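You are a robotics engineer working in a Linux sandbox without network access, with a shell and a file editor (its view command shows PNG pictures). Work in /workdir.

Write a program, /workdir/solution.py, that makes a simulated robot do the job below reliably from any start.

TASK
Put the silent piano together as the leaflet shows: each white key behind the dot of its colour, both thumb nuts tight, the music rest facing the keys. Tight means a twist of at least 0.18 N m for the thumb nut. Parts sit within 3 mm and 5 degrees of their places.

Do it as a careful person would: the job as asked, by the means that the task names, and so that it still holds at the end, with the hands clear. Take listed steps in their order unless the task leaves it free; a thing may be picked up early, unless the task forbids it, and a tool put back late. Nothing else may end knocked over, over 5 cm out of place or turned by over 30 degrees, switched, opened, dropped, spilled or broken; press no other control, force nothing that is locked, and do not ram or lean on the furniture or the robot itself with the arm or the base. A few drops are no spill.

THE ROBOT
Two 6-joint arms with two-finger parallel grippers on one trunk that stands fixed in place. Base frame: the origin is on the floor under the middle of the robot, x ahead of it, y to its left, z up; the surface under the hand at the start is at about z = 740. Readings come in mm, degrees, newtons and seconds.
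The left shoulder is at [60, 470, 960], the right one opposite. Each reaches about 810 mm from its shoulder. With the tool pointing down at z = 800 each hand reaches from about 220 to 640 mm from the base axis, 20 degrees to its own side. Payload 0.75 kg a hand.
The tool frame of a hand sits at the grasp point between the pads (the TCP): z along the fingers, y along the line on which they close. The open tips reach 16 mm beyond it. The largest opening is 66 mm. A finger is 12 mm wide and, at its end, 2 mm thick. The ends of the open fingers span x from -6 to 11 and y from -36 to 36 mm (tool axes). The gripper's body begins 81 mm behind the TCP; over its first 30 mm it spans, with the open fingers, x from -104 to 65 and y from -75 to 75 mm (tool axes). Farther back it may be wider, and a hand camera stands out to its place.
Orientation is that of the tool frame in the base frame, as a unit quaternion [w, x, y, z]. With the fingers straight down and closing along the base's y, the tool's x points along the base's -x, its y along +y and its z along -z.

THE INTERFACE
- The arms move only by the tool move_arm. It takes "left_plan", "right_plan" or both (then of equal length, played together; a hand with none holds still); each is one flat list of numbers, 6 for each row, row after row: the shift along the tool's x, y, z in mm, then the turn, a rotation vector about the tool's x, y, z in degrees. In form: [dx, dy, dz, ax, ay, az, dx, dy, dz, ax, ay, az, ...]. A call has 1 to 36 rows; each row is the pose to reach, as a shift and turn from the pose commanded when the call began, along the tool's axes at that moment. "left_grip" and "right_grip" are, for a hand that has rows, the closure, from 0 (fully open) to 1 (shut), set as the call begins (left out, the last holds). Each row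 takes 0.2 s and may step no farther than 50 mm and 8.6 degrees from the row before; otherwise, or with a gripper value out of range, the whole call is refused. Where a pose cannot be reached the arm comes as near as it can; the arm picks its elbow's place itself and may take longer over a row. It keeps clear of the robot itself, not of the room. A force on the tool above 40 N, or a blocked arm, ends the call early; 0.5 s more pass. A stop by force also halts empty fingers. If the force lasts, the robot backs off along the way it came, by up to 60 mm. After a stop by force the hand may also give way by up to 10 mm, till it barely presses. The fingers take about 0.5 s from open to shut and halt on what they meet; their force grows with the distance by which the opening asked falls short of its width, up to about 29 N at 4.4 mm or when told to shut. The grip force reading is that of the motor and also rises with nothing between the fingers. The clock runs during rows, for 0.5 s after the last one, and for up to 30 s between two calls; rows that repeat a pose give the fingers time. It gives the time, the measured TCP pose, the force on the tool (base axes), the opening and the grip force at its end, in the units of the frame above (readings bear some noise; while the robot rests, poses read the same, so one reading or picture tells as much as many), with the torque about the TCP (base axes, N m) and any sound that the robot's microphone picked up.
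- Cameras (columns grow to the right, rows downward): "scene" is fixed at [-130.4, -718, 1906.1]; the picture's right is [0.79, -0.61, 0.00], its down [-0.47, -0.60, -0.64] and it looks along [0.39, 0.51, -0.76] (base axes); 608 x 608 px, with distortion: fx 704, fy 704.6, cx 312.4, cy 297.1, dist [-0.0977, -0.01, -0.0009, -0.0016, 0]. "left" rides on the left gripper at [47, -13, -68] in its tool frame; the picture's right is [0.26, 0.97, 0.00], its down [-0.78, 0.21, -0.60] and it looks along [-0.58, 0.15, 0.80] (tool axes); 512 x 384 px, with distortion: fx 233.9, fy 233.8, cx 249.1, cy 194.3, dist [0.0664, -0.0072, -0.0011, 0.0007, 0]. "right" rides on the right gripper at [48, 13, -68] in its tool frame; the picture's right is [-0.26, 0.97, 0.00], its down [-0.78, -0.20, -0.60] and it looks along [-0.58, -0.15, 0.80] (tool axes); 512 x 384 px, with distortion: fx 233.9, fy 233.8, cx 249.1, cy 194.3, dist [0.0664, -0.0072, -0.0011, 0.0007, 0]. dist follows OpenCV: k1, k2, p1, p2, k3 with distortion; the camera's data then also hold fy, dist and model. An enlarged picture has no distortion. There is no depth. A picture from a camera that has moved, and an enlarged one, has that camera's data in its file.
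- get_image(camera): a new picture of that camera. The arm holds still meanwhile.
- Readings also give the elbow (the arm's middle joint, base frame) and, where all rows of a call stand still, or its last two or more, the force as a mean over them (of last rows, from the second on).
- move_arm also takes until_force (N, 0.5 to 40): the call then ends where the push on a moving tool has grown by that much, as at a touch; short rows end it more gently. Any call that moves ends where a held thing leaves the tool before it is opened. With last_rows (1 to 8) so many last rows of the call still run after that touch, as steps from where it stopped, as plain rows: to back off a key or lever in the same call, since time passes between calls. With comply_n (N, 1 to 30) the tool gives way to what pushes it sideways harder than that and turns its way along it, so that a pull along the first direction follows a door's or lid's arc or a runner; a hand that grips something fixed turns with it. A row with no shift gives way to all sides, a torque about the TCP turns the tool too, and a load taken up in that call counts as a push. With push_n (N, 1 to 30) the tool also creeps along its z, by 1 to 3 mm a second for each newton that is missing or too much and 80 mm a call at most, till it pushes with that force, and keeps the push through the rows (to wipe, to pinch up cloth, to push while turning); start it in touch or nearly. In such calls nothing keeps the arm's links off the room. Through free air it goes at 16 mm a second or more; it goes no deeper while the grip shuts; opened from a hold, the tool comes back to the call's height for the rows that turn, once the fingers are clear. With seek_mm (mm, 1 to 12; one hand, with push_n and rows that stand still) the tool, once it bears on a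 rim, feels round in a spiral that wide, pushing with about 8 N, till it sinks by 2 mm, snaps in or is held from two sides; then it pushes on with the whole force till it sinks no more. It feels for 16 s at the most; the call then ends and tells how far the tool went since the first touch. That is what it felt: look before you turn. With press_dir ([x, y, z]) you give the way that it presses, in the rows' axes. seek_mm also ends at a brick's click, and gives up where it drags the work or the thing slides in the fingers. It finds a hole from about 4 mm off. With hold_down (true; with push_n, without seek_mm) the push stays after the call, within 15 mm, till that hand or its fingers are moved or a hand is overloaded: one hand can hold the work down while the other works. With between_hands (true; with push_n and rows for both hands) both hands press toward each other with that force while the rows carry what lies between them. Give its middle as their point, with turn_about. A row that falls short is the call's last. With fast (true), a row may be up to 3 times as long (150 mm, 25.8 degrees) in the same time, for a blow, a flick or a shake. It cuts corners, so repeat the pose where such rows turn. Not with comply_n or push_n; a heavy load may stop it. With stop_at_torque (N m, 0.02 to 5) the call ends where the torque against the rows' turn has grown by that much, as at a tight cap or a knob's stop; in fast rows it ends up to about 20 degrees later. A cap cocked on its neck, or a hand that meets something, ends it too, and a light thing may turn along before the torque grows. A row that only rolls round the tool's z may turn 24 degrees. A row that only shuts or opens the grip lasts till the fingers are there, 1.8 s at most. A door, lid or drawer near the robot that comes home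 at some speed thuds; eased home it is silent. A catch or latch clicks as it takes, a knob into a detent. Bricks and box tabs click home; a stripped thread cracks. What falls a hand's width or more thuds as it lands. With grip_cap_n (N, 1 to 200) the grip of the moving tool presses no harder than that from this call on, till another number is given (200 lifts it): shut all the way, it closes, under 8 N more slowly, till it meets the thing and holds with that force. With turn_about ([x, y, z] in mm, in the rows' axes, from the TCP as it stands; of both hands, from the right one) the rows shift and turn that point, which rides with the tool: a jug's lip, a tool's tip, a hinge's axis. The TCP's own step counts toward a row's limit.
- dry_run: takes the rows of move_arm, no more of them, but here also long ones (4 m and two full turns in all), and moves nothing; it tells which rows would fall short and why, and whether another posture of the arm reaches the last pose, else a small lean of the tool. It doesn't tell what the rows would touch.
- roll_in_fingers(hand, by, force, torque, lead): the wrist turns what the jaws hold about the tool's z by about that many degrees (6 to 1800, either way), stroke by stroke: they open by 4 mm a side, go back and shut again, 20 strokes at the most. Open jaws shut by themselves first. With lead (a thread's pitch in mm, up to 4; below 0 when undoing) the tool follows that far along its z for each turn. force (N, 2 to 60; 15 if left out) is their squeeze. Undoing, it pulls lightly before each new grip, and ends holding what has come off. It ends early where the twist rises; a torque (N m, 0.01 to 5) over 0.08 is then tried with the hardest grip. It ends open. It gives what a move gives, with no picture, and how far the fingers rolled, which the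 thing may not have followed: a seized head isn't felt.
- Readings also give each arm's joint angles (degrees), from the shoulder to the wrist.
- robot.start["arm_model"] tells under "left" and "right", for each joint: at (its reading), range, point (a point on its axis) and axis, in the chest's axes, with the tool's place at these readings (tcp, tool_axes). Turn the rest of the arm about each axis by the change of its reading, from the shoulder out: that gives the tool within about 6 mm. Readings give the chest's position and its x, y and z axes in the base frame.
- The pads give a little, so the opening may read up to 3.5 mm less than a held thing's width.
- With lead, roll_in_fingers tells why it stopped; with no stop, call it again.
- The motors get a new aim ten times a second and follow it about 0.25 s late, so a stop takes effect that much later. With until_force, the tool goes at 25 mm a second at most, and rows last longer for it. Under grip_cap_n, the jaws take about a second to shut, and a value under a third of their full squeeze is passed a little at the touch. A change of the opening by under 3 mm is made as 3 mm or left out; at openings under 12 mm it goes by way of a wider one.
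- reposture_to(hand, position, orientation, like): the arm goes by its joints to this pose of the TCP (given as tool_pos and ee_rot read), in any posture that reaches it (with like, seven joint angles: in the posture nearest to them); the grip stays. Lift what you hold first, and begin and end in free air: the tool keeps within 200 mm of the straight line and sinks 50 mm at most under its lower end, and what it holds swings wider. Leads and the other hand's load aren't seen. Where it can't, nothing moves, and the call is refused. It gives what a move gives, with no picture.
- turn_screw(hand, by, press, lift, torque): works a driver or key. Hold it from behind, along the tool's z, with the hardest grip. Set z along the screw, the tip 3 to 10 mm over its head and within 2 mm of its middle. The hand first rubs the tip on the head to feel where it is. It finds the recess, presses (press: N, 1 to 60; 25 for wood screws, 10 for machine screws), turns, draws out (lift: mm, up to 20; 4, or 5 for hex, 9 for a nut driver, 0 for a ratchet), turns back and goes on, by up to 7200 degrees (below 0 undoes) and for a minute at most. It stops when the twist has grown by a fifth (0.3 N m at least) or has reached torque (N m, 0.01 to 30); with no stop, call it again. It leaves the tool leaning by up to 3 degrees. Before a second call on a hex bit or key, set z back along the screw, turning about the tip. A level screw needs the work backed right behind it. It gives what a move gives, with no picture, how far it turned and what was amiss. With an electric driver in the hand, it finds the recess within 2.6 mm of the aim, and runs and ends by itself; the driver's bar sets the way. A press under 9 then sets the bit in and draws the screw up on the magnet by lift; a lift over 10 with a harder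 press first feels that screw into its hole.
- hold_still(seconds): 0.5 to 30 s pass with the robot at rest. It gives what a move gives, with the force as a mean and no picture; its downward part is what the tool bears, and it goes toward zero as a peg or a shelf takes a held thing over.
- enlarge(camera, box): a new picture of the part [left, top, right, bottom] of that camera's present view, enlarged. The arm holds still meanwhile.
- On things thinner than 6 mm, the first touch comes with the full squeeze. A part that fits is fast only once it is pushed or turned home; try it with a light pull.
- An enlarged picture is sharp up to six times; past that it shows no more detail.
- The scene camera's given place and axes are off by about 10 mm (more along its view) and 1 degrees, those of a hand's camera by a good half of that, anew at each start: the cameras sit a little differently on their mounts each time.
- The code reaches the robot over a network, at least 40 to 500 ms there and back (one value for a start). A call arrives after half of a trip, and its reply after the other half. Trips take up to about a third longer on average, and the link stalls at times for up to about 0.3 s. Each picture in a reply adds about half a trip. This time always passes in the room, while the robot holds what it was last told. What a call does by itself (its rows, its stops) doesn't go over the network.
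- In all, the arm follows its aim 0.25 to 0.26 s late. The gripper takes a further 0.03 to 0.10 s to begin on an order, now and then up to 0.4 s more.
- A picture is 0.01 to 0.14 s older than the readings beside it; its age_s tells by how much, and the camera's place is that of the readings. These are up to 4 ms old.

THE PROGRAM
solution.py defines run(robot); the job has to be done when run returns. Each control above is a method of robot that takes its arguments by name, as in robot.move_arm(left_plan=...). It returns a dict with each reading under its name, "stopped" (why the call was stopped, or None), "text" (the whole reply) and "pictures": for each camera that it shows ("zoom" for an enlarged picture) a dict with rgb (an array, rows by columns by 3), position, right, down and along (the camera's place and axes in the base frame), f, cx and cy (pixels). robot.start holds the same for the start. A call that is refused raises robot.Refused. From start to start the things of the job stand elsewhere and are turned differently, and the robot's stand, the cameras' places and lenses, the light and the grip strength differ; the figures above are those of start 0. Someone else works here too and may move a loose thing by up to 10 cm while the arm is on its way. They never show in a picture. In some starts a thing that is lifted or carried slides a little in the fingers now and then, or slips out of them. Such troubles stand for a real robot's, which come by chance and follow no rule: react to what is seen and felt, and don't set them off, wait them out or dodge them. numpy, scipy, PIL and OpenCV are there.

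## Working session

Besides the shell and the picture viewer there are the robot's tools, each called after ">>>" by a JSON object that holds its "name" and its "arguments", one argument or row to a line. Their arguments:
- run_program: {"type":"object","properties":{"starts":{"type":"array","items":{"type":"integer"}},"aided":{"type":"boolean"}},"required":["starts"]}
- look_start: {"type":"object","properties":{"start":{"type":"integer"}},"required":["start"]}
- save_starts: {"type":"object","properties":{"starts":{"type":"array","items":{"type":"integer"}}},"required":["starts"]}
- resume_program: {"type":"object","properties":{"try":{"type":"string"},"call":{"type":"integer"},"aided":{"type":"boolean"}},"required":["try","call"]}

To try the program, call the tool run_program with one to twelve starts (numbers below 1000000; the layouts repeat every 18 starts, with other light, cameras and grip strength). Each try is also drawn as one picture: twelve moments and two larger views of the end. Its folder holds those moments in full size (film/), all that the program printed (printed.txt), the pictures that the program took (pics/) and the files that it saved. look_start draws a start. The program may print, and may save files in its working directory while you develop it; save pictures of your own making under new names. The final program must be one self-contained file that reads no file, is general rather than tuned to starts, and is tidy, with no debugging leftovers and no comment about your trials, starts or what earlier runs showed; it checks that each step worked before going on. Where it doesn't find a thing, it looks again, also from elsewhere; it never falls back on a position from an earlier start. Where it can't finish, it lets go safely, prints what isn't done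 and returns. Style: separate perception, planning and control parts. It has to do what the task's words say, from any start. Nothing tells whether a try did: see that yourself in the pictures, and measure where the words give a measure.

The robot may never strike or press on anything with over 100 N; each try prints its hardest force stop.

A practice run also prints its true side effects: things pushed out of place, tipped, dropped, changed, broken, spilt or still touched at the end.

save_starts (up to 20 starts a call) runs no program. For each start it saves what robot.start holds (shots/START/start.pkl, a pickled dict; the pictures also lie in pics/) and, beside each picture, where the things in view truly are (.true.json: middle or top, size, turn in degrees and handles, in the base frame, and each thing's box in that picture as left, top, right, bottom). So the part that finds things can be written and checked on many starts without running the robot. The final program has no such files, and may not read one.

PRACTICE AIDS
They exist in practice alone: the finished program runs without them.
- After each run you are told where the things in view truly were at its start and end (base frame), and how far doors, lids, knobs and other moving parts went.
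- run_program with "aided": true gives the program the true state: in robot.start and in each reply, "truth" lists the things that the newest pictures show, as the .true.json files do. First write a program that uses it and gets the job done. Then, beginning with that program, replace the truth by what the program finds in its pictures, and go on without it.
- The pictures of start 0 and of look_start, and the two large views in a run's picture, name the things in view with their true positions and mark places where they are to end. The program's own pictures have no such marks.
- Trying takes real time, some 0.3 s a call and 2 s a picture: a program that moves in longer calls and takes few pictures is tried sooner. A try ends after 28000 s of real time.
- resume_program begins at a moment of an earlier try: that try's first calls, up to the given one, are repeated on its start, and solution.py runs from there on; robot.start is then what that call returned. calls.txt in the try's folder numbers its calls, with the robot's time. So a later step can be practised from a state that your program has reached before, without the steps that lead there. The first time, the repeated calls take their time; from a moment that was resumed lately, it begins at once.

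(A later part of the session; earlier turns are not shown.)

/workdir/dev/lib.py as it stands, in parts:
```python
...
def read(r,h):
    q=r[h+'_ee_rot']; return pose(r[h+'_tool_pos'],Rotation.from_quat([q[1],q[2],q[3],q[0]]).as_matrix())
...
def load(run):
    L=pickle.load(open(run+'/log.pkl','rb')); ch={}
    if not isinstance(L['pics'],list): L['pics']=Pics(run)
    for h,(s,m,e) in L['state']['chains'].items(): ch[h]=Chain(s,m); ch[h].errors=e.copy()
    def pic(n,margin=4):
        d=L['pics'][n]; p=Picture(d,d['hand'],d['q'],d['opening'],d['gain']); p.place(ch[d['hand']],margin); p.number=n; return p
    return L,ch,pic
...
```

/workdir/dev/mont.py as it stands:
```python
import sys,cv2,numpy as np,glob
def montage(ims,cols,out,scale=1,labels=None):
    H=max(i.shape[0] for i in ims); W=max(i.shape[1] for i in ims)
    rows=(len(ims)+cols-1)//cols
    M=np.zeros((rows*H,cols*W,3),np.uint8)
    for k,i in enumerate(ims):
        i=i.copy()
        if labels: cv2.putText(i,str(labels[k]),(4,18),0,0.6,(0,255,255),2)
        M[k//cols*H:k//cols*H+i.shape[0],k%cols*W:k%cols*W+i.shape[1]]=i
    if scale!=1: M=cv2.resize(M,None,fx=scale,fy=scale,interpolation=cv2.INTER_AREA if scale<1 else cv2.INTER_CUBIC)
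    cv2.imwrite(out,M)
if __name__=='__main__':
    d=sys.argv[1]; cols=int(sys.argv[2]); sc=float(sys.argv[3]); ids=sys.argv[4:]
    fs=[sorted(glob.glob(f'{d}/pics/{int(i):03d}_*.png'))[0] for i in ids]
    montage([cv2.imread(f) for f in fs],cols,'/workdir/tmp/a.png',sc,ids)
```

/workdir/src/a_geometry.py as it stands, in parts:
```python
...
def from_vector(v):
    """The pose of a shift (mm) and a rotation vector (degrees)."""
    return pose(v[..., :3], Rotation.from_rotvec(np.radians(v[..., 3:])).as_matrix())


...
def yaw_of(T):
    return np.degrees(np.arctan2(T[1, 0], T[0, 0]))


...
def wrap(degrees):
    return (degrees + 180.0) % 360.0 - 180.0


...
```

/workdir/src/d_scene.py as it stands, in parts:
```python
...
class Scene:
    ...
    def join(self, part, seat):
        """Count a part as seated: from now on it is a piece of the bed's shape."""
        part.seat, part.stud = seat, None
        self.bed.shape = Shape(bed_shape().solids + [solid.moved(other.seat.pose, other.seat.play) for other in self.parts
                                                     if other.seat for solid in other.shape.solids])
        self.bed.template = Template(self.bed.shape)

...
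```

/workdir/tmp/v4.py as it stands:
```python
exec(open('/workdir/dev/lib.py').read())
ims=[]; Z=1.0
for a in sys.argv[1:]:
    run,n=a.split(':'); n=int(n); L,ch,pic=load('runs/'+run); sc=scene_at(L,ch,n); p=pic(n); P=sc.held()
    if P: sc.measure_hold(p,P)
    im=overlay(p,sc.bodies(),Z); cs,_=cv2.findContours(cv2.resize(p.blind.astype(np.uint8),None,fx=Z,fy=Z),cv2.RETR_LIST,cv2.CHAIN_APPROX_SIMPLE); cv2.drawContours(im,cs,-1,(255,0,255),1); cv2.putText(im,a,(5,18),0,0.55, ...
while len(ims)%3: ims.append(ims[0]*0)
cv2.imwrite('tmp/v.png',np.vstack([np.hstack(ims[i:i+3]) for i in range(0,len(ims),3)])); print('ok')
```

View /workdir/tmp/v.png

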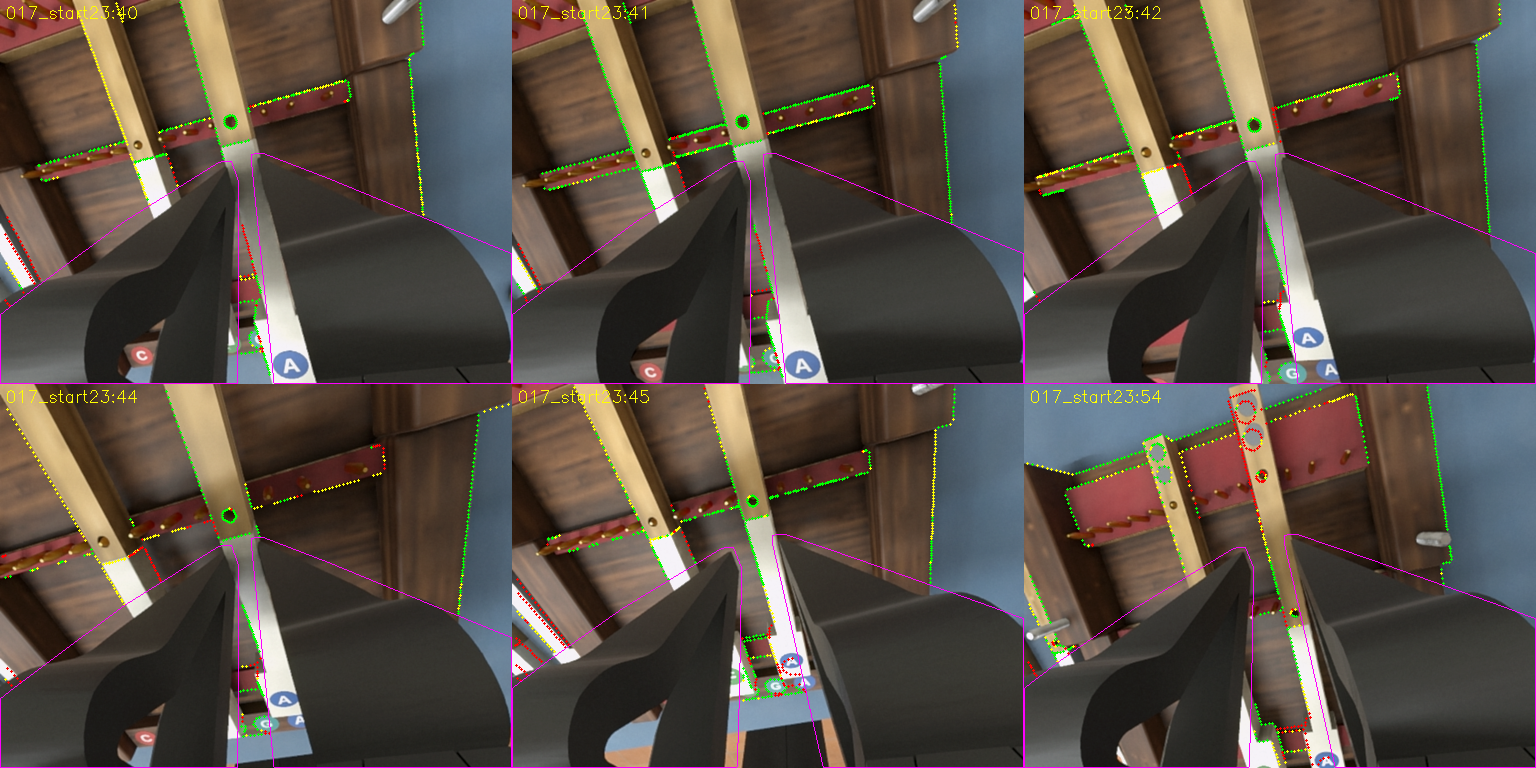

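```bash
cd /workdir && awk '/^\[478 /{on=1} /^\[525 /{on=0} on' runs/017_start35/notes.txt | cut -c1-200; python3 - <<'E'
import pickle
for n in range(146,158):
    d=pickle.load(open('/workdir/runs/017_start35/p/%d.pkl'%n,'rb')); print(n,d['call'],[(t['name'][4:8],t['centre'],t['yaw'],t['tilt']) for t in d['truth'] if t['name'][:4] in('key ',)])
E
```

```text
[478 1070]   confirm thumb nut pic 150 [ 0.24 -0.04  0.08  0.    0.   -0.  ] 53/1.00
[478 1070] SLIDE right 40,0,6/38 yaw180 [530.   -60.73] -88.6 -> [ 410.   -210.73] -88.6
[481 1083]   bed pic 151 [ 0.21  0.11 -0.13  0.03  0.05 -0.02] 648/0.89
[482 1087]   ease [-1.48 -0.21 -1.81  0.1   0.3   0.29] dq [-0.04  0.15  0.11  0.27  0.23 -0.37] [-1  1  1  1 -1 -1]
[483 1090]   ease [-0.92  1.68  1.33 -0.09  0.02  0.04] dq [ 0.21 -0.13 -0.05 -0.18  0.06  0.34] [-1  1 -1  1 -1 -1]
[484 1091]   grip 0.0 -> 27.0
[486 1094] TROUBLE in follow_bed the key bed isn't where it was
[487 1098]   grip 41.0 -> 41.3
[488 1100] RECOVER
[491 1107] look right pic 153 doubt 0.40 missing []
[491 1107] FETCH thumb nut right 2,3,4/0 yaw60 cost 0.0 at [ 484.61 -391.15] 
[493 1115]   confirm thumb nut pic 154 [-0.19 -0.01  0.04  0.   -0.01  0.  ] 136/0.27 103/0.17 53/1.00
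[494 1118]   ease [-0.62  0.52  0.07 -0.07  0.01 -0.16] dq [ 0.11 -0.07  0.12 -0.09 -0.03  0.34] [-1  1  1 -1 -1  1]
[495 1120]   grip 0.0 -> 24.7
[497 1121]   hold pic 155 [ 0.08  0.12 -0.06  0.01 -0.    0.  ] 36/1.00
[497 1121] INSERT thumb nut [109.  43.  57.] lift 0.0 q [  30.   48.   63.   -1.   67. -147.]
[500 1133]   hold pic 156 [ 0.01 -0.02  0.03 -0.03  0.02  0.  ] 35/0.97
[500 1133]   bed pic 156 [ 0.28 -0.26 -0.43  0.08 -0.19  0.17] 116/0.50
[500 1133]   offsets [ 0.65 -1.05 24.06]
[501 1137]   ease [ 1.27  1.16  2.13  0.12 -0.12  0.12] dq [ 0.02  0.09 -0.61  0.05  0.35 -0.12] [-1  1  1 -1 -1  1]
[502 1139]   ease [ 0.99  1.18 -0.17  0.26  0.08  0.06] dq [-0.04  0.3  -0.53  0.28  0.18 -0.19] [-1  1  1 -1 -1  1]
[503 1142]   ease [-0.47  1.27  0.48  0.1  -0.04 -0.08] dq [ 0.12 -0.06  0.01  0.07 -0.04  0.18] [-1  1  1 -1 -1  1]
[504 1144]   ease [ 0.45 -0.07  0.79  0.11 -0.25  0.25] dq [-0.02 -0.2   0.22 -0.03 -0.29 -0.26] [-1  1  1 -1 -1  1]
[505 1144]   hold pic 157 [-0.   -0.01  0.04 -0.06  0.03  0.  ] 35/1.00
[505 1144]   bed pic 157 [-0.23 -0.1   0.3  -0.   -0.03  0.18] 106/0.48 105/0.48
[505 1144]   offsets [ 1.01 -0.52 12.09]
[506 1148]   ease [-1.63  0.3  -0.07  0.14  0.01  0.06] dq [ 0.06 -0.33  0.65  0.14 -0.38 -0.04] [-1  1  1 -1 -1  1]
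[507 1150]   ease [ 0.22  0.72  0.71 -0.14  0.08 -0.27] dq [ 0.09  0.18 -0.49 -0.09  0.45  0.38] [-1  1  1 -1 -1  1]
[508 1150]   hold pic 158 [ 0.02 -0.   -0.   -0.01  0.    0.  ] 35/0.97
[508 1150]   bed pic 158 [ 0.01  0.07  0.22 -0.03 -0.02 -0.02] 116/0.51
[508 1150]   offsets [ 0.11  0.33 12.22]
[508 1150] SCREW start stroke 300.0 end -297.5 tilt 0
[510 1153]   hold pic 159 [ 0.01  0.01  0.1  -0.15  0.08  0.  ] 34/1.00
[510 1153]   bed pic 159 [ 0.29  0.12 -0.5   0.05  0.07 -0.11] 116/0.41 116/0.41
[510 1153]   on stud [1.67 1.74 7.72]
[512 1164]   twist -297.5 stop False turned -298 from [ 2.24 -0.62  1.03] dragged [ 2.67 -4.85 -0.83] pull 0 h 6.5
[513 1165]   grip 45.5 -> 45.5
[517 1172]   ease [ 0.28  0.86 -0.39  0.05  0.01 -0.  ] dq [ 0.05  0.17 -0.24  0.05  0.06  0.03] [-1  1  1 -1 -1  1]
[518 1172]   bed pic 160 [-0.13 -0.41 -0.07 -0.    0.04 -0.29] 202/0.48 201/0.47
[518 1172]   on_stud pic 160 None thought 6.5 [-0.  -0.   6.5] 5/0.16
[519 1175]   grip 0.0 -> 0.0
[519 1175] TROUBLE in tighten the fingers didn't close on the thumb nut
[519 1175] RECOVER
[520 1177]   grip 45.5 -> 45.5
[523 1180]   bed pic 161 [ 0.06  0.58  0.27  0.15 -0.06  0.06] 274/0.69
[523 1180]   on_stud pic 161 None thought 6.5 [0.   0.01 6.5 ] 2/0.07
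[523 1180] TROUBLE in step the thumb nut has come off its stud
[523 1180] RECOVER
146 461 [('bed', [534.0, -55.0, 772.0], -88.0, 0), ('rail', [577.0, -54.0, 796.0], -88.0, 0)]
147 466 [('bed', [534.0, -55.0, 772.0], -88.0, 0), ('rail', [577.0, -54.0, 796.0], -88.0, 0)]
148 469 [('bed', [534.0, -55.0, 772.0], -88.0, 0), ('rail', [577.0, -54.0, 796.0], -88.0, 0)]
149 473 [('bed', [534.0, -55.0, 772.0], -88.0, 0), ('rail', [577.0, -54.0, 796.0], -88.0, 0)]
150 478 [('bed', [534.0, -55.0, 772.0], -88.0, 0), ('rail', [577.0, -54.0, 796.0], -88.0, 0)]
151 481 [('bed', [534.0, -55.0, 772.0], -88.0, 0), ('rail', [577.0, -54.0, 796.0], -88.0, 0)]
152 486 [('bed', [502.0, -92.0, 772.0], -92.0, 0), ('rail', [544.0, -94.0, 797.0], -92.0, 1)]
153 491 [('bed', [502.0, -92.0, 772.0], -92.0, 0), ('rail', [544.0, -94.0, 796.0], -92.0, 0)]
154 493 [('bed', [502.0, -92.0, 772.0], -92.0, 0), ('rail', [544.0, -94.0, 796.0], -92.0, 0)]
155 497 [('bed', [502.0, -92.0, 772.0], -92.0, 0), ('rail', [544.0, -94.0, 796.0], -92.0, 0)]
156 500 [('bed', [502.0, -92.0, 772.0], -92.0, 0), ('rail', [544.0, -94.0, 796.0], -92.0, 0)]
157 505 [('bed', [502.0, -92.0, 772.0], -92.0, 0), ('rail', [544.0, -94.0, 796.0], -92.0, 0)]
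```

```bash
cd /workdir && for r in runs/017_*; do echo "== $r"; awk '/SLIDE/{on=1} /slid|TROUBLE/{if(on)print; on=0} on' $r/notes.txt | grep -E "SLIDE|slid|TROUBLE|bed pic" | sed -E 's/ +/ /g; s/^\[[0-9 ]+\]//; s/bed pic [0-9]+ \[ ?([^ ]+) ([^ ]+) [^ ]+ [^ ]+ [^ ]+ ([^ ]+) ?\]/(\1 \2 \3)/' | tr '\n' ' ' | sed 's/SLIDE/\n  SLIDE/g' | cut -c1-330; echo; done
```

```text
== runs/017_start18
 
  SLIDE left -60,0,4/12 yaw0 [437.23 58.92] -84.4 -> [407.23 -1.08] -84.4  (-0.19 0.66 0.06) 853/0.88  (-1.02 -2.6 -1.69) 703/0.82  TROUBLE in slide_bed the key bed doesn't slide along  
  SLIDE left -20,0,4/12 yaw0 [436.23 31.11] -83.3 -> [406.23 1.11] -83.3  (1.46 -4.4 0.79) 733/0.87  (0.19 -0.06 -0.36) 681/0.85  TROUBLE in slide_bed the key bed doesn't slide along  
  SLIDE left -20,0,5/22 yaw0 [432.65 29.21] -82.1 -> [402.65 -0.79] -82.1  (0.71 -3.08 0.12) 786/0.86  (-0.43 -1.1 -1.42) 624/0.76  TROUBLE in slide_bed the key bed doesn't slide along  
  SLIDE left -40,0,4/12 yaw0 [429.77 28.38] -82.0 -> [399.77 -1.62] -82.0  (1.17 -2.42 0.13) 726/0.80  (-0.87 -1.84 -1.34) 538/0.77  TROUBLE in slide_bed the key bed doesn't slide along  
  SLIDE left -20,0,5/30 yaw0 [427.43 27.26] -82.0 -> [397.43 -2.74] -82.0  (1.28 -2.96 0.57) 864/0.89  (-0.79 -1.41 -1.35) 658/0.75  TROUBLE in slide_bed the key bed doesn't slide along  
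  SLIDE left 0,0,4/12 yaw0 [424.67 25.34] -81.4 -> [394.67 10.34] -81.4  (0.73 -3.03 0.22) 658/0.88  (-0.76 -0.69 -0.75) 607/0.81  TROUBLE in slide_bed the key bed doesn't slide along  
  SLIDE left 0,0,5/22 yaw0 [419.16 25.72] -80.7 -> [389.16 10.72] -80.7  (0.02 -1.07 0.05) 821/0.84  (-1.13 -0.78 -1.06) 649/0.75  TROUBLE in slide_bed the key bed doesn't slide along 

== runs/017_start19
 
  SLIDE right -20,0,4/12 yaw180 [ 510.83 -173.23] -96.1 -> [ 435.83 -218.23] -96.1  (1.08 0.71 0.49) 629/0.85  (-0.33 0.92 -0.28) 444/0.86  (0.33 -0.15 0.06) 598/0.79  slid [ 441.01 -216.07] -96.8  
  SLIDE right -40,0,4/12 yaw180 [ 440.23 -216.54] -97.1 -> [ 501.26 -158.41] -90.3  (0.53 0.89 0.05) 653/0.88  (-2.35 -0.83 -2.66) 479/0.85  (-0.13 -0.69 0.01) 732/0.90  slid [ 499.18 -170.78] -94.4 

== runs/017_start20
 
  SLIDE right 80,0,5/22 yaw180 [489.15 5.07] -89.2 -> [ 414.15 -204.93] -89.2  (0. 0.15 -0.09) 590/0.80  (-1.76 4.89 -2.75) 495/0.77  TROUBLE in slide_bed the key bed doesn't slide along  
  SLIDE right 40,0,4/12 yaw180 [465.03 -36.69] -93.4 -> [ 420.03 -216.69] -93.4  (0.58 -0.05 0.19) 571/0.82  (-1.23 1.56 -1.64) 525/0.83  (-0.34 0.18 -0.15) 519/0.82  (-0.1 0.08 -0.) 507/0.82  (-0.08 0.08 -0.08) 470/0.77  slid [ 414.79 -195.88] -94.9  
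  SLIDE right 40,0,5/22 yaw180 [ 413.92 -195.97] -94.9 -> [466.67 4.67] -89.1  (0.49 0.48 0.15) 582/0.79  (2.23 0.01 0.55) 559/0.86  TROUBLE in slide_bed the key bed doesn't slide along  
  SLIDE right 80,0,4/12 yaw180 [ 438. -159.76] -92.4 -> [466.67 4.67] -89.1  (-0.85 -0.91 -0.24) 498/0.75  (2.78 -3.58 2.74) 454/0.79  TROUBLE in slide_bed the key bed doesn't slide along  
  SLIDE left -80,0,6/38 yaw0 [ 459.16 -113.05] -87.8 -> [466.67 4.67] -89.1  (-0.52 -1.33 -0.05) 709/0.86  (2.36 4.82 2.69) 702/0.88  TROUBLE in slide_bed the key bed doesn't slide along  
  SLIDE left -80,0,5/22 yaw0 [450.23 -76.97] -85.9 -> [466.67 4.67] -89.1  (-1.35 0.92 -0.43) 604/0.84  (1.24 3.28 1.65) 551/0.90  TROUBLE in slide_bed the key bed doesn't slide along  
  SLIDE left -40,0,5/22 yaw0 [444.25 -23.21] -89.0 -> [466.67 4.67] -89.1  (-1.32 1.33 -0.34) 658/0.85  (0.45 1.05 0.95) 599/0.89  TROUBLE in slide_bed the key bed doesn't slide along  
  SLIDE left -60,0,4/12 yaw0 [444.9 -20. ] -89.4 -> [466.67 4.67] -89.1  (-0.62 0.35 -0.04) 558/0.84  (-0.24 1.74 0.7) 473/0.88  TROUBLE in slide_bed the key bed doesn't slide along  
  SLIDE left -40,0,5/30 yaw0 [445.4 -19.49] -89.5 -> [466.67 4.67] -89.1  (-0.8 0.53 -0.09) 649/0.82  (0.71 1.09 0.91) 673/0.89  TROUBLE in slide_bed the key bed doesn't slide along 

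== runs/017_start21

== runs/017_start22
 
  SLIDE right -20,0,4/12 yaw180 [ 506.67 -149.54] -86.5 -> [ 431.67 -224.54] -86.5  (0.64 1.12 0.18) 583/0.74  (0.88 -0.95 0.49) 463/0.69  (0.29 -0.11 0.25) 401/0.74  (-0.18 -0.07 -0.22) 522/0.74  slid [ 433.62 -218.76] -85.8  
  SLIDE right -40,0,4/12 yaw180 [ 432.51 -218.52] -86.0 -> [ 486.98 -147.38] -85.6  (0.88 0.68 0.17) 603/0.77  (-1.73 0.17 -1.37) 397/0.69  (0.22 -0.27 -0.06) 688/0.80  slid [ 489.15 -162.08] -87.9 

== runs/017_start23
 
  SLIDE right -20,0,5/30 yaw180 [502.04 -81.87] -92.3 -> [ 427.04 -216.87] -92.3  (-0.37 1.07 0.28) 514/0.85  (0.29 0.72 -0.09) 419/0.85  (-0.19 0.26 -0.3) 419/0.85  (0.12 0.01 -0.16) 582/0.88  slid [ 425.9 -208.45] -93.2  
  SLIDE right -60,0,5/30 yaw180 [ 426.22 -210.63] -93.8 -> [479.38 -89.43] -93.2  (0.63 -0.35 0.05) 437/0.85  (-0.45 -0.06 -0.54) 292/0.73  (0.06 0.01 0.04) 311/0.78  (-0.61 -0.73 0.16) 488/0.87  slid [ 489. -106.48] -95.0 

== runs/017_start25
 
  SLIDE left -80,0,5/22 yaw0 [537.43 53. ] -87.0 -> [447.43 248. ] -87.0  (-0.63 0.51 -0.09) 656/0.80  TROUBLE in follow_bed the key bed isn't where it was  
  SLIDE left 0,0,5/22 yaw0 [513.75 92.83] -81.9 -> [438.75 242.83] -81.9  (-0.38 -0.71 0.11) 174/0.28 96/0.16 741/0.91  (0.54 1.91 1.5) 681/0.80  (0.61 -0.76 0.41) 669/0.77  (0.35 -0.04 -0.08) 699/0.90  slid [436.37 225.91] -79.8  
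  SLIDE left -80,0,4/12 yaw0 [436.37 225.91] -79.8 -> [436.37 240.91] -79.8  (-0.25 0.88 0.05) 527/0.82  (-0.53 1.25 0.54) 511/0.83  (-0.13 0.22 0.04) 499/0.88  slid [436.64 226.65] -79.8  
  SLIDE left -80,0,4/12 yaw0 [436.64 226.65] -79.8 -> [436.64 241.65] -79.8  (0.07 -0.28 0.06) 541/0.85  (-0.07 1.78 0.06) 503/0.82  (0.56 -0.08 -0.01) 491/0.88  slid [436.31 225.9 ] -79.8  
  SLIDE left -80,0,4/12 yaw0 [436.31 225.9 ] -79.8 -> [436.31 240.9 ] -79.8  (-0.72 0.4 0.03) 537/0.84  (0.03 1.34 0.02) 513/0.80  (-0.14 0.13 0.02) 489/0.87  slid [436.41 226.65] -79.8  
  SLIDE left -80,0,4/12 yaw0 [436.41 226.65] -79.8 -> [436.41 241.65] -79.8  (-0.46 0.48 0.04) 604/0.82  (0.16 1.09 0.38) 533/0.86  (-0.26 -0.04 -0.1) 498/0.87  slid [436.35 226.84] -79.8  
  SLIDE left -80,0,4/12 yaw0 [436.35 226.84] -79.8 -> [436.35 241.84] -79.8  (-0.1 0.06 0.04) 550/0.86  (-0.22 1.41 0.1) 502/0.82  (-0.1 0.15 -0.07) 490/0.86  slid [436.35 226.93] -79.8  
  SLIDE left -20,0,5/30 yaw0 [435.01 228.21] -79.5 -> [516.09 52.78] -86.9  (0.11 0.52 0.1) 802/0.79  (-6.79 -0.87 -2.25) 410/0.48 300/0.20  (-0.56 0.09 0.01) 672/0.87  TROUBLE in slide_bed the key bed doesn't slide along  
  SLIDE left -80,0,4/12 yaw0 [494.67 141.81] -86.1 -> [516.09 52.78] -86.9  (-0.33 -0.24 -0.09) 562/0.84  (-2.78 -4.22 -3.24) 512/0.88  TROUBLE in slide_bed the key bed doesn't slide along  
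  SLIDE left -40,0,5/22 yaw0 [506.73 125.84] -90.7 -> [516.09 52.78] -86.9  (0.28 -0.92 0.08) 753/0.81  (-8.95 -6.34 -9.34) 91/0.14 682/0.84  TROUBLE in slide_bed the key bed doesn't slide along  
  SLIDE left -80,0,5/22 yaw0 [522.19 92.17] -97.4 -> [516.09 52.78] -86.9  (1.28 -0.48 0.23) 635/0.85  (-10.78 -14.77 -9.8) 61/0.10 475/0.71  TROUBLE in slide_bed the key bed doesn't slide along  
  SLIDE left -60,0,5/22 yaw0 [521.13 91.67] -97.0 -> [516.09 52.78] -86.9  (0.27 -3.61 1.1) 731/0.91  (-7.85 -9.29 -8.22) 87/0.15 582/0.81  TROUBLE in slide_bed the key bed doesn't slide along  
  SLIDE left -40,0,5/30 yaw0 [518.27 90.81] -96.2 -> [516.09 52.78] -86.9  (0.4 0.03 0.42) 858/0.86  TROUBLE in follow_bed the key bed isn't where it was 

== runs/017_start27
 
  SLIDE right -20,0,5/30 yaw180 [ 530.37 -147.55] -86.3 -> [ 425.37 -207.55] -86.3  (0.32 -0.78 -0.01) 671/0.72  (-0.76 0.33 0.15) 503/0.74  (-0.43 0.57 -0.12) 525/0.77  (0.11 -0.38 0.01) 718/0.74  slid [ 433.88 -204.63] -87.5  
  SLIDE right -20,0,4/12 yaw180 [ 433.86 -205.14] -87.5 -> [ 507.61 -147.47] -86.4  (0.23 0.47 -0.23) 650/0.75  (-0.45 1.19 -0.09) 384/0.75  (-0.17 0.11 -0.14) 403/0.75  (0.09 -0.5 -0.1) 679/0.78  slid [ 500.87 -156.17] -87.2 

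== runs/017_start28
 
  SLIDE right -40,0,4/12 yaw180 [401.4 -90.7] -89.8 -> [ 356.4 -150.7] -89.8  (-0.21 0.71 0.06) 698/0.88  (0.35 0.23 0.04) 502/0.85  (0. -0.01 -0.04) 660/0.89  slid [ 357.09 -146.53] -89.5  
  SLIDE right -80,0,4/12 yaw180 [ 356.29 -147.96] -89.4 -> [380.52 -88.44] -89.3  (-0.07 0.46 0.01) 673/0.91  (-0.36 0.42 -0.31) 385/0.76  (0.15 -0.14 -0.01) 674/0.82  slid [ 385.99 -100.26] -90.7 

== runs/017_start29
 
  SLIDE right -80,0,4/12 yaw180 [361.1 -64.97] -90.3 -> [ 331.1 -139.97] -90.3  (0.04 0.13 0.07) 634/0.81  (0.33 1.53 0.11) 460/0.75  (-0.27 0.04 0.01) 687/0.78  slid [ 329.75 -131.28] -89.7  
  SLIDE right -80,0,4/12 yaw180 [ 330.07 -132.31] -89.8 -> [338.89 -62.88] -89.8  (-0.38 -0.26 -0.02) 641/0.78  (3.64 1.61 -0.25) 442/0.76  TROUBLE in slide_bed the key bed doesn't slide along 

== runs/017_start34
 
  SLIDE right -20,0,4/12 yaw180 [ 514.45 -163.37] -85.5 -> [ 439.45 -223.37] -85.5  (-0.41 0.1 0.02) 714/0.75  (0.22 0.62 -0.25) 430/0.68  (0.51 0.09 0.14) 443/0.71  (-0.04 -0.14 0.07) 627/0.68  slid [ 442.5 -218.39] -84.9  
  SLIDE right -40,0,4/12 yaw180 [ 441.61 -218.17] -84.8 -> [ 492.28 -163.55] -85.7  (-0.38 0.38 -0.26) 738/0.73  (-1.44 0.55 -1.14) 504/0.75  (0.15 -0.13 -0.06) 723/0.75  slid [ 489.49 -174.26] -88.3 

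== runs/017_start35
 
  SLIDE right 40,0,6/38 yaw180 [530. -60.73] -88.6 -> [ 410. -210.73] -88.6  (0.21 0.11 -0.02) 648/0.89  TROUBLE in follow_bed the key bed isn't where it was 
```

```bash
cd /workdir && cat > tmp/sl1.py <<'E'
exec(open('/workdir/dev/lib.py').read())
import re
for run in sorted(glob.glob('runs/017_*')):
    L=pickle.load(open(run+'/log.pkl','rb')); N=open(run+'/notes.txt').read().split('\n'); C=L['calls']; shown=0
    for i,l in enumerate(N):
        if '] SLIDE' not in l or shown>2: continue
        shown+=1; h=l.split()[3]; j=next(k for k in range(i,len(N)) if 'grip 0.0' in N[k]); c=int(N[j].split()[0][1:])
        out=[]; T0=read(C[c-1][2],h); cmd=T0.copy(); F0=np.array(C[c-1][2][h+'_contact_force'])
        for n,kw,r in C[c:c+9]:
            if n!='move_arm': continue
            if h+'_grip' in kw: break
            cmd=cmd@from_vector(np.reshape(kw[h+'_plan'],(-1,6))[-1]); T=read(r,h)
            out.append('cmd%s lag%s yaw%.1f F%s w%.1f'%((cmd-T0)[:2,3].round().astype(int),(cmd-T)[:3,3].round().astype(int),wrap(yaw_of(cmd)-yaw_of(T)),(np.array(r[h+'_contact_force'])-F0).round().astype(int),r[h+'_grip_width']))
        print(run[-7:],h[0],l.split()[4],' | '.join(out))
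E
python3 tmp/sl1.py | cut -c1-260
```

```text
start18 l -60,0,4/12 cmd[-31 -64] lag[-28 -36   3] yaw-2.9 F[ 0 14  4] w27.1
start18 l -20,0,4/12 cmd[-25 -33] lag[-25 -32   4] yaw-1.5 F[-10  22   1] w27.1
start18 l -20,0,5/22 cmd[-27 -33] lag[-26 -33  17] yaw-1.8 F[11  3 -6] w27.1
start19 r -20,0,4/12 cmd[-73 -42] lag[ 0  0 13] yaw0.5 F[ 30  15 -14] w27.4
start19 r -40,0,4/12 cmd[59 66] lag[ 0 17  5] yaw2.2 F[-30 -22   3] w27.8
start20 r 80,0,5/22 cmd[-20 -69] lag[ 10 -20   8] yaw2.3 F[24 22 -7] w27.3
start20 r 40,0,4/12 cmd[ -9 -60] lag[ 14 -17  15] yaw0.9 F[ 12  16 -13] w27.0 | cmd[ -23 -122] lag[ 14 -20  13] yaw-0.4 F[ 11  14 -14] w27.0 | cmd[ -37 -183] lag[ 11 -20  11] yaw-0.4 F[ 10  12 -13] w27.0
start20 r 40,0,5/22 cmd[19 71] lag[-6 28  5] yaw0.2 F[-15 -19   8] w27.0
start22 r -20,0,4/12 cmd[-30 -37] lag[ 8 -6 19] yaw-0.6 F[  9   8 -16] w27.0 | cmd[-67 -76] lag[ 7 -8 15] yaw-0.1 F[  5   5 -16] w27.0
start22 r -40,0,4/12 cmd[54 72] lag[-3 16  3] yaw0.9 F[-12 -11   2] w27.0
start23 r -20,0,5/30 cmd[-35 -64] lag[ 8 -8 15] yaw0.7 F[ 19  15 -13] w27.0 | cmd[ -74 -132] lag[ 6 -8 11] yaw0.9 F[ 16  11 -14] w27.0
start23 r -60,0,5/30 cmd[27 64] lag[-8 20  4] yaw1.9 F[-17 -14   2] w27.0 | cmd[ 54 124] lag[-13  24   5] yaw2.0 F[-19 -18   1] w27.0
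start25 l -80,0,5/22 cmd[-27  63] lag[ 9 19  9] yaw-2.2 F[ 14 -12 -11] w27.6
start25 l 0,0,5/22 cmd[-34  73] lag[ 9 15 11] yaw-0.4 F[ 15 -14 -13] w27.1 | cmd[-72 149] lag[ 7 15  7] yaw-0.4 F[ 11 -10 -11] w27.1
start25 l -80,0,4/12 cmd[ 2 13] lag[ 3 14  9] yaw0.4 F[ 10  -9 -14] w27.1
start27 r -20,0,5/30 cmd[-49 -31] lag[-3 -3  9] yaw0.2 F[ 11   7 -14] w27.0 | cmd[-102  -62] lag[-5 -3  5] yaw0.9 F[  7   7 -15] w27.0
start27 r -20,0,4/12 cmd[38 30] lag[7 6 4] yaw0.2 F[-19 -11   2] w27.2 | cmd[74 59] lag[7 9 4] yaw0.8 F[-29 -19   4] w27.2
start28 r -40,0,4/12 cmd[-43 -58] lag[ 3 -2 12] yaw-0.2 F[ 17  18 -14] w27.0
start28 r -80,0,4/12 cmd[24 64] lag[-6 17  6] yaw1.5 F[-15 -22   0] w27.0
start29 r -80,0,4/12 cmd[-26 -73] lag[ 8 -6 14] yaw-0.5 F[ 19  28 -11] w27.0
start29 r -80,0,4/12 cmd[ 8 69] lag[-13  20   5] yaw1.7 F[-16 -26   7] w27.1
start34 r -20,0,4/12 cmd[-31 -32] lag[ 3 -5 15] yaw0.1 F[ 15  10 -14] w27.0 | cmd[-68 -63] lag[ 3 -6 12] yaw-0.9 F[ 11   8 -15] w27.0
start34 r -40,0,4/12 cmd[49 55] lag[ 1 12  3] yaw1.5 F[-20 -16   5] w27.0
start35 r 40,0,6/38 cmd[-37 -52] lag[ 2 -8 12] yaw2.9 F[ 23  16 -14] w27.3
```

```bash
cd /workdir && python3 tmp/v4.py 017_start35:151 017_start35:152 017_start35:156 017_start35:158 017_start35:159 017_start35:160 017_start35:161 017_start35:162 017_start35:164; grep -E "bed pic" runs/017_start35/notes.txt | tail -45 | head -12 | cut -c1-120
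```

```text
ok
[692 1507]   bed pic 206 [-0.7  -0.76 -0.1  -0.03  0.04  0.1 ] 227/0.75
[694 1511]   bed pic 207 [-0.12 -0.1   0.02  0.06 -0.01  0.02] 233/0.85
[700 1522]   bed pic 208 [-0.34  0.31  0.05 -0.01  0.02 -0.13] 223/0.82
[706 1533]   bed pic 209 [-0.58 -0.17  0.31  0.05  0.06  0.05] 230/0.83
[712 1544]   bed pic 210 [ 0.05  0.27 -0.32 -0.07 -0.04 -0.06] 217/0.80
[718 1554]   bed pic 211 [ 0.11 -0.68 -0.13 -0.03 -0.04  0.12] 224/0.80
[720 1558]   bed pic 212 [-0.33  0.17  0.14  0.04 -0.05 -0.08] 234/0.94
[722 1561]   bed pic 213 [-0.02 -0.17 -0.1  -0.02 -0.   -0.09] 242/0.90
[728 1572]   bed pic 214 [-2.06 -0.07  1.02  0.19  0.27  0.11] 228/0.84
[734 1582]   bed pic 215 [ 0.51 -0.85 -1.   -0.24 -0.16 -0.12] 218/0.76
[736 1586]   bed pic 216 [-0.04  0.25  0.1   0.05 -0.01  0.1 ] 220/0.75
[738 1590]   bed pic 217 [ 0.11 -0.09 -0.13  0.   -0.06 -0.08] 224/0.84
```

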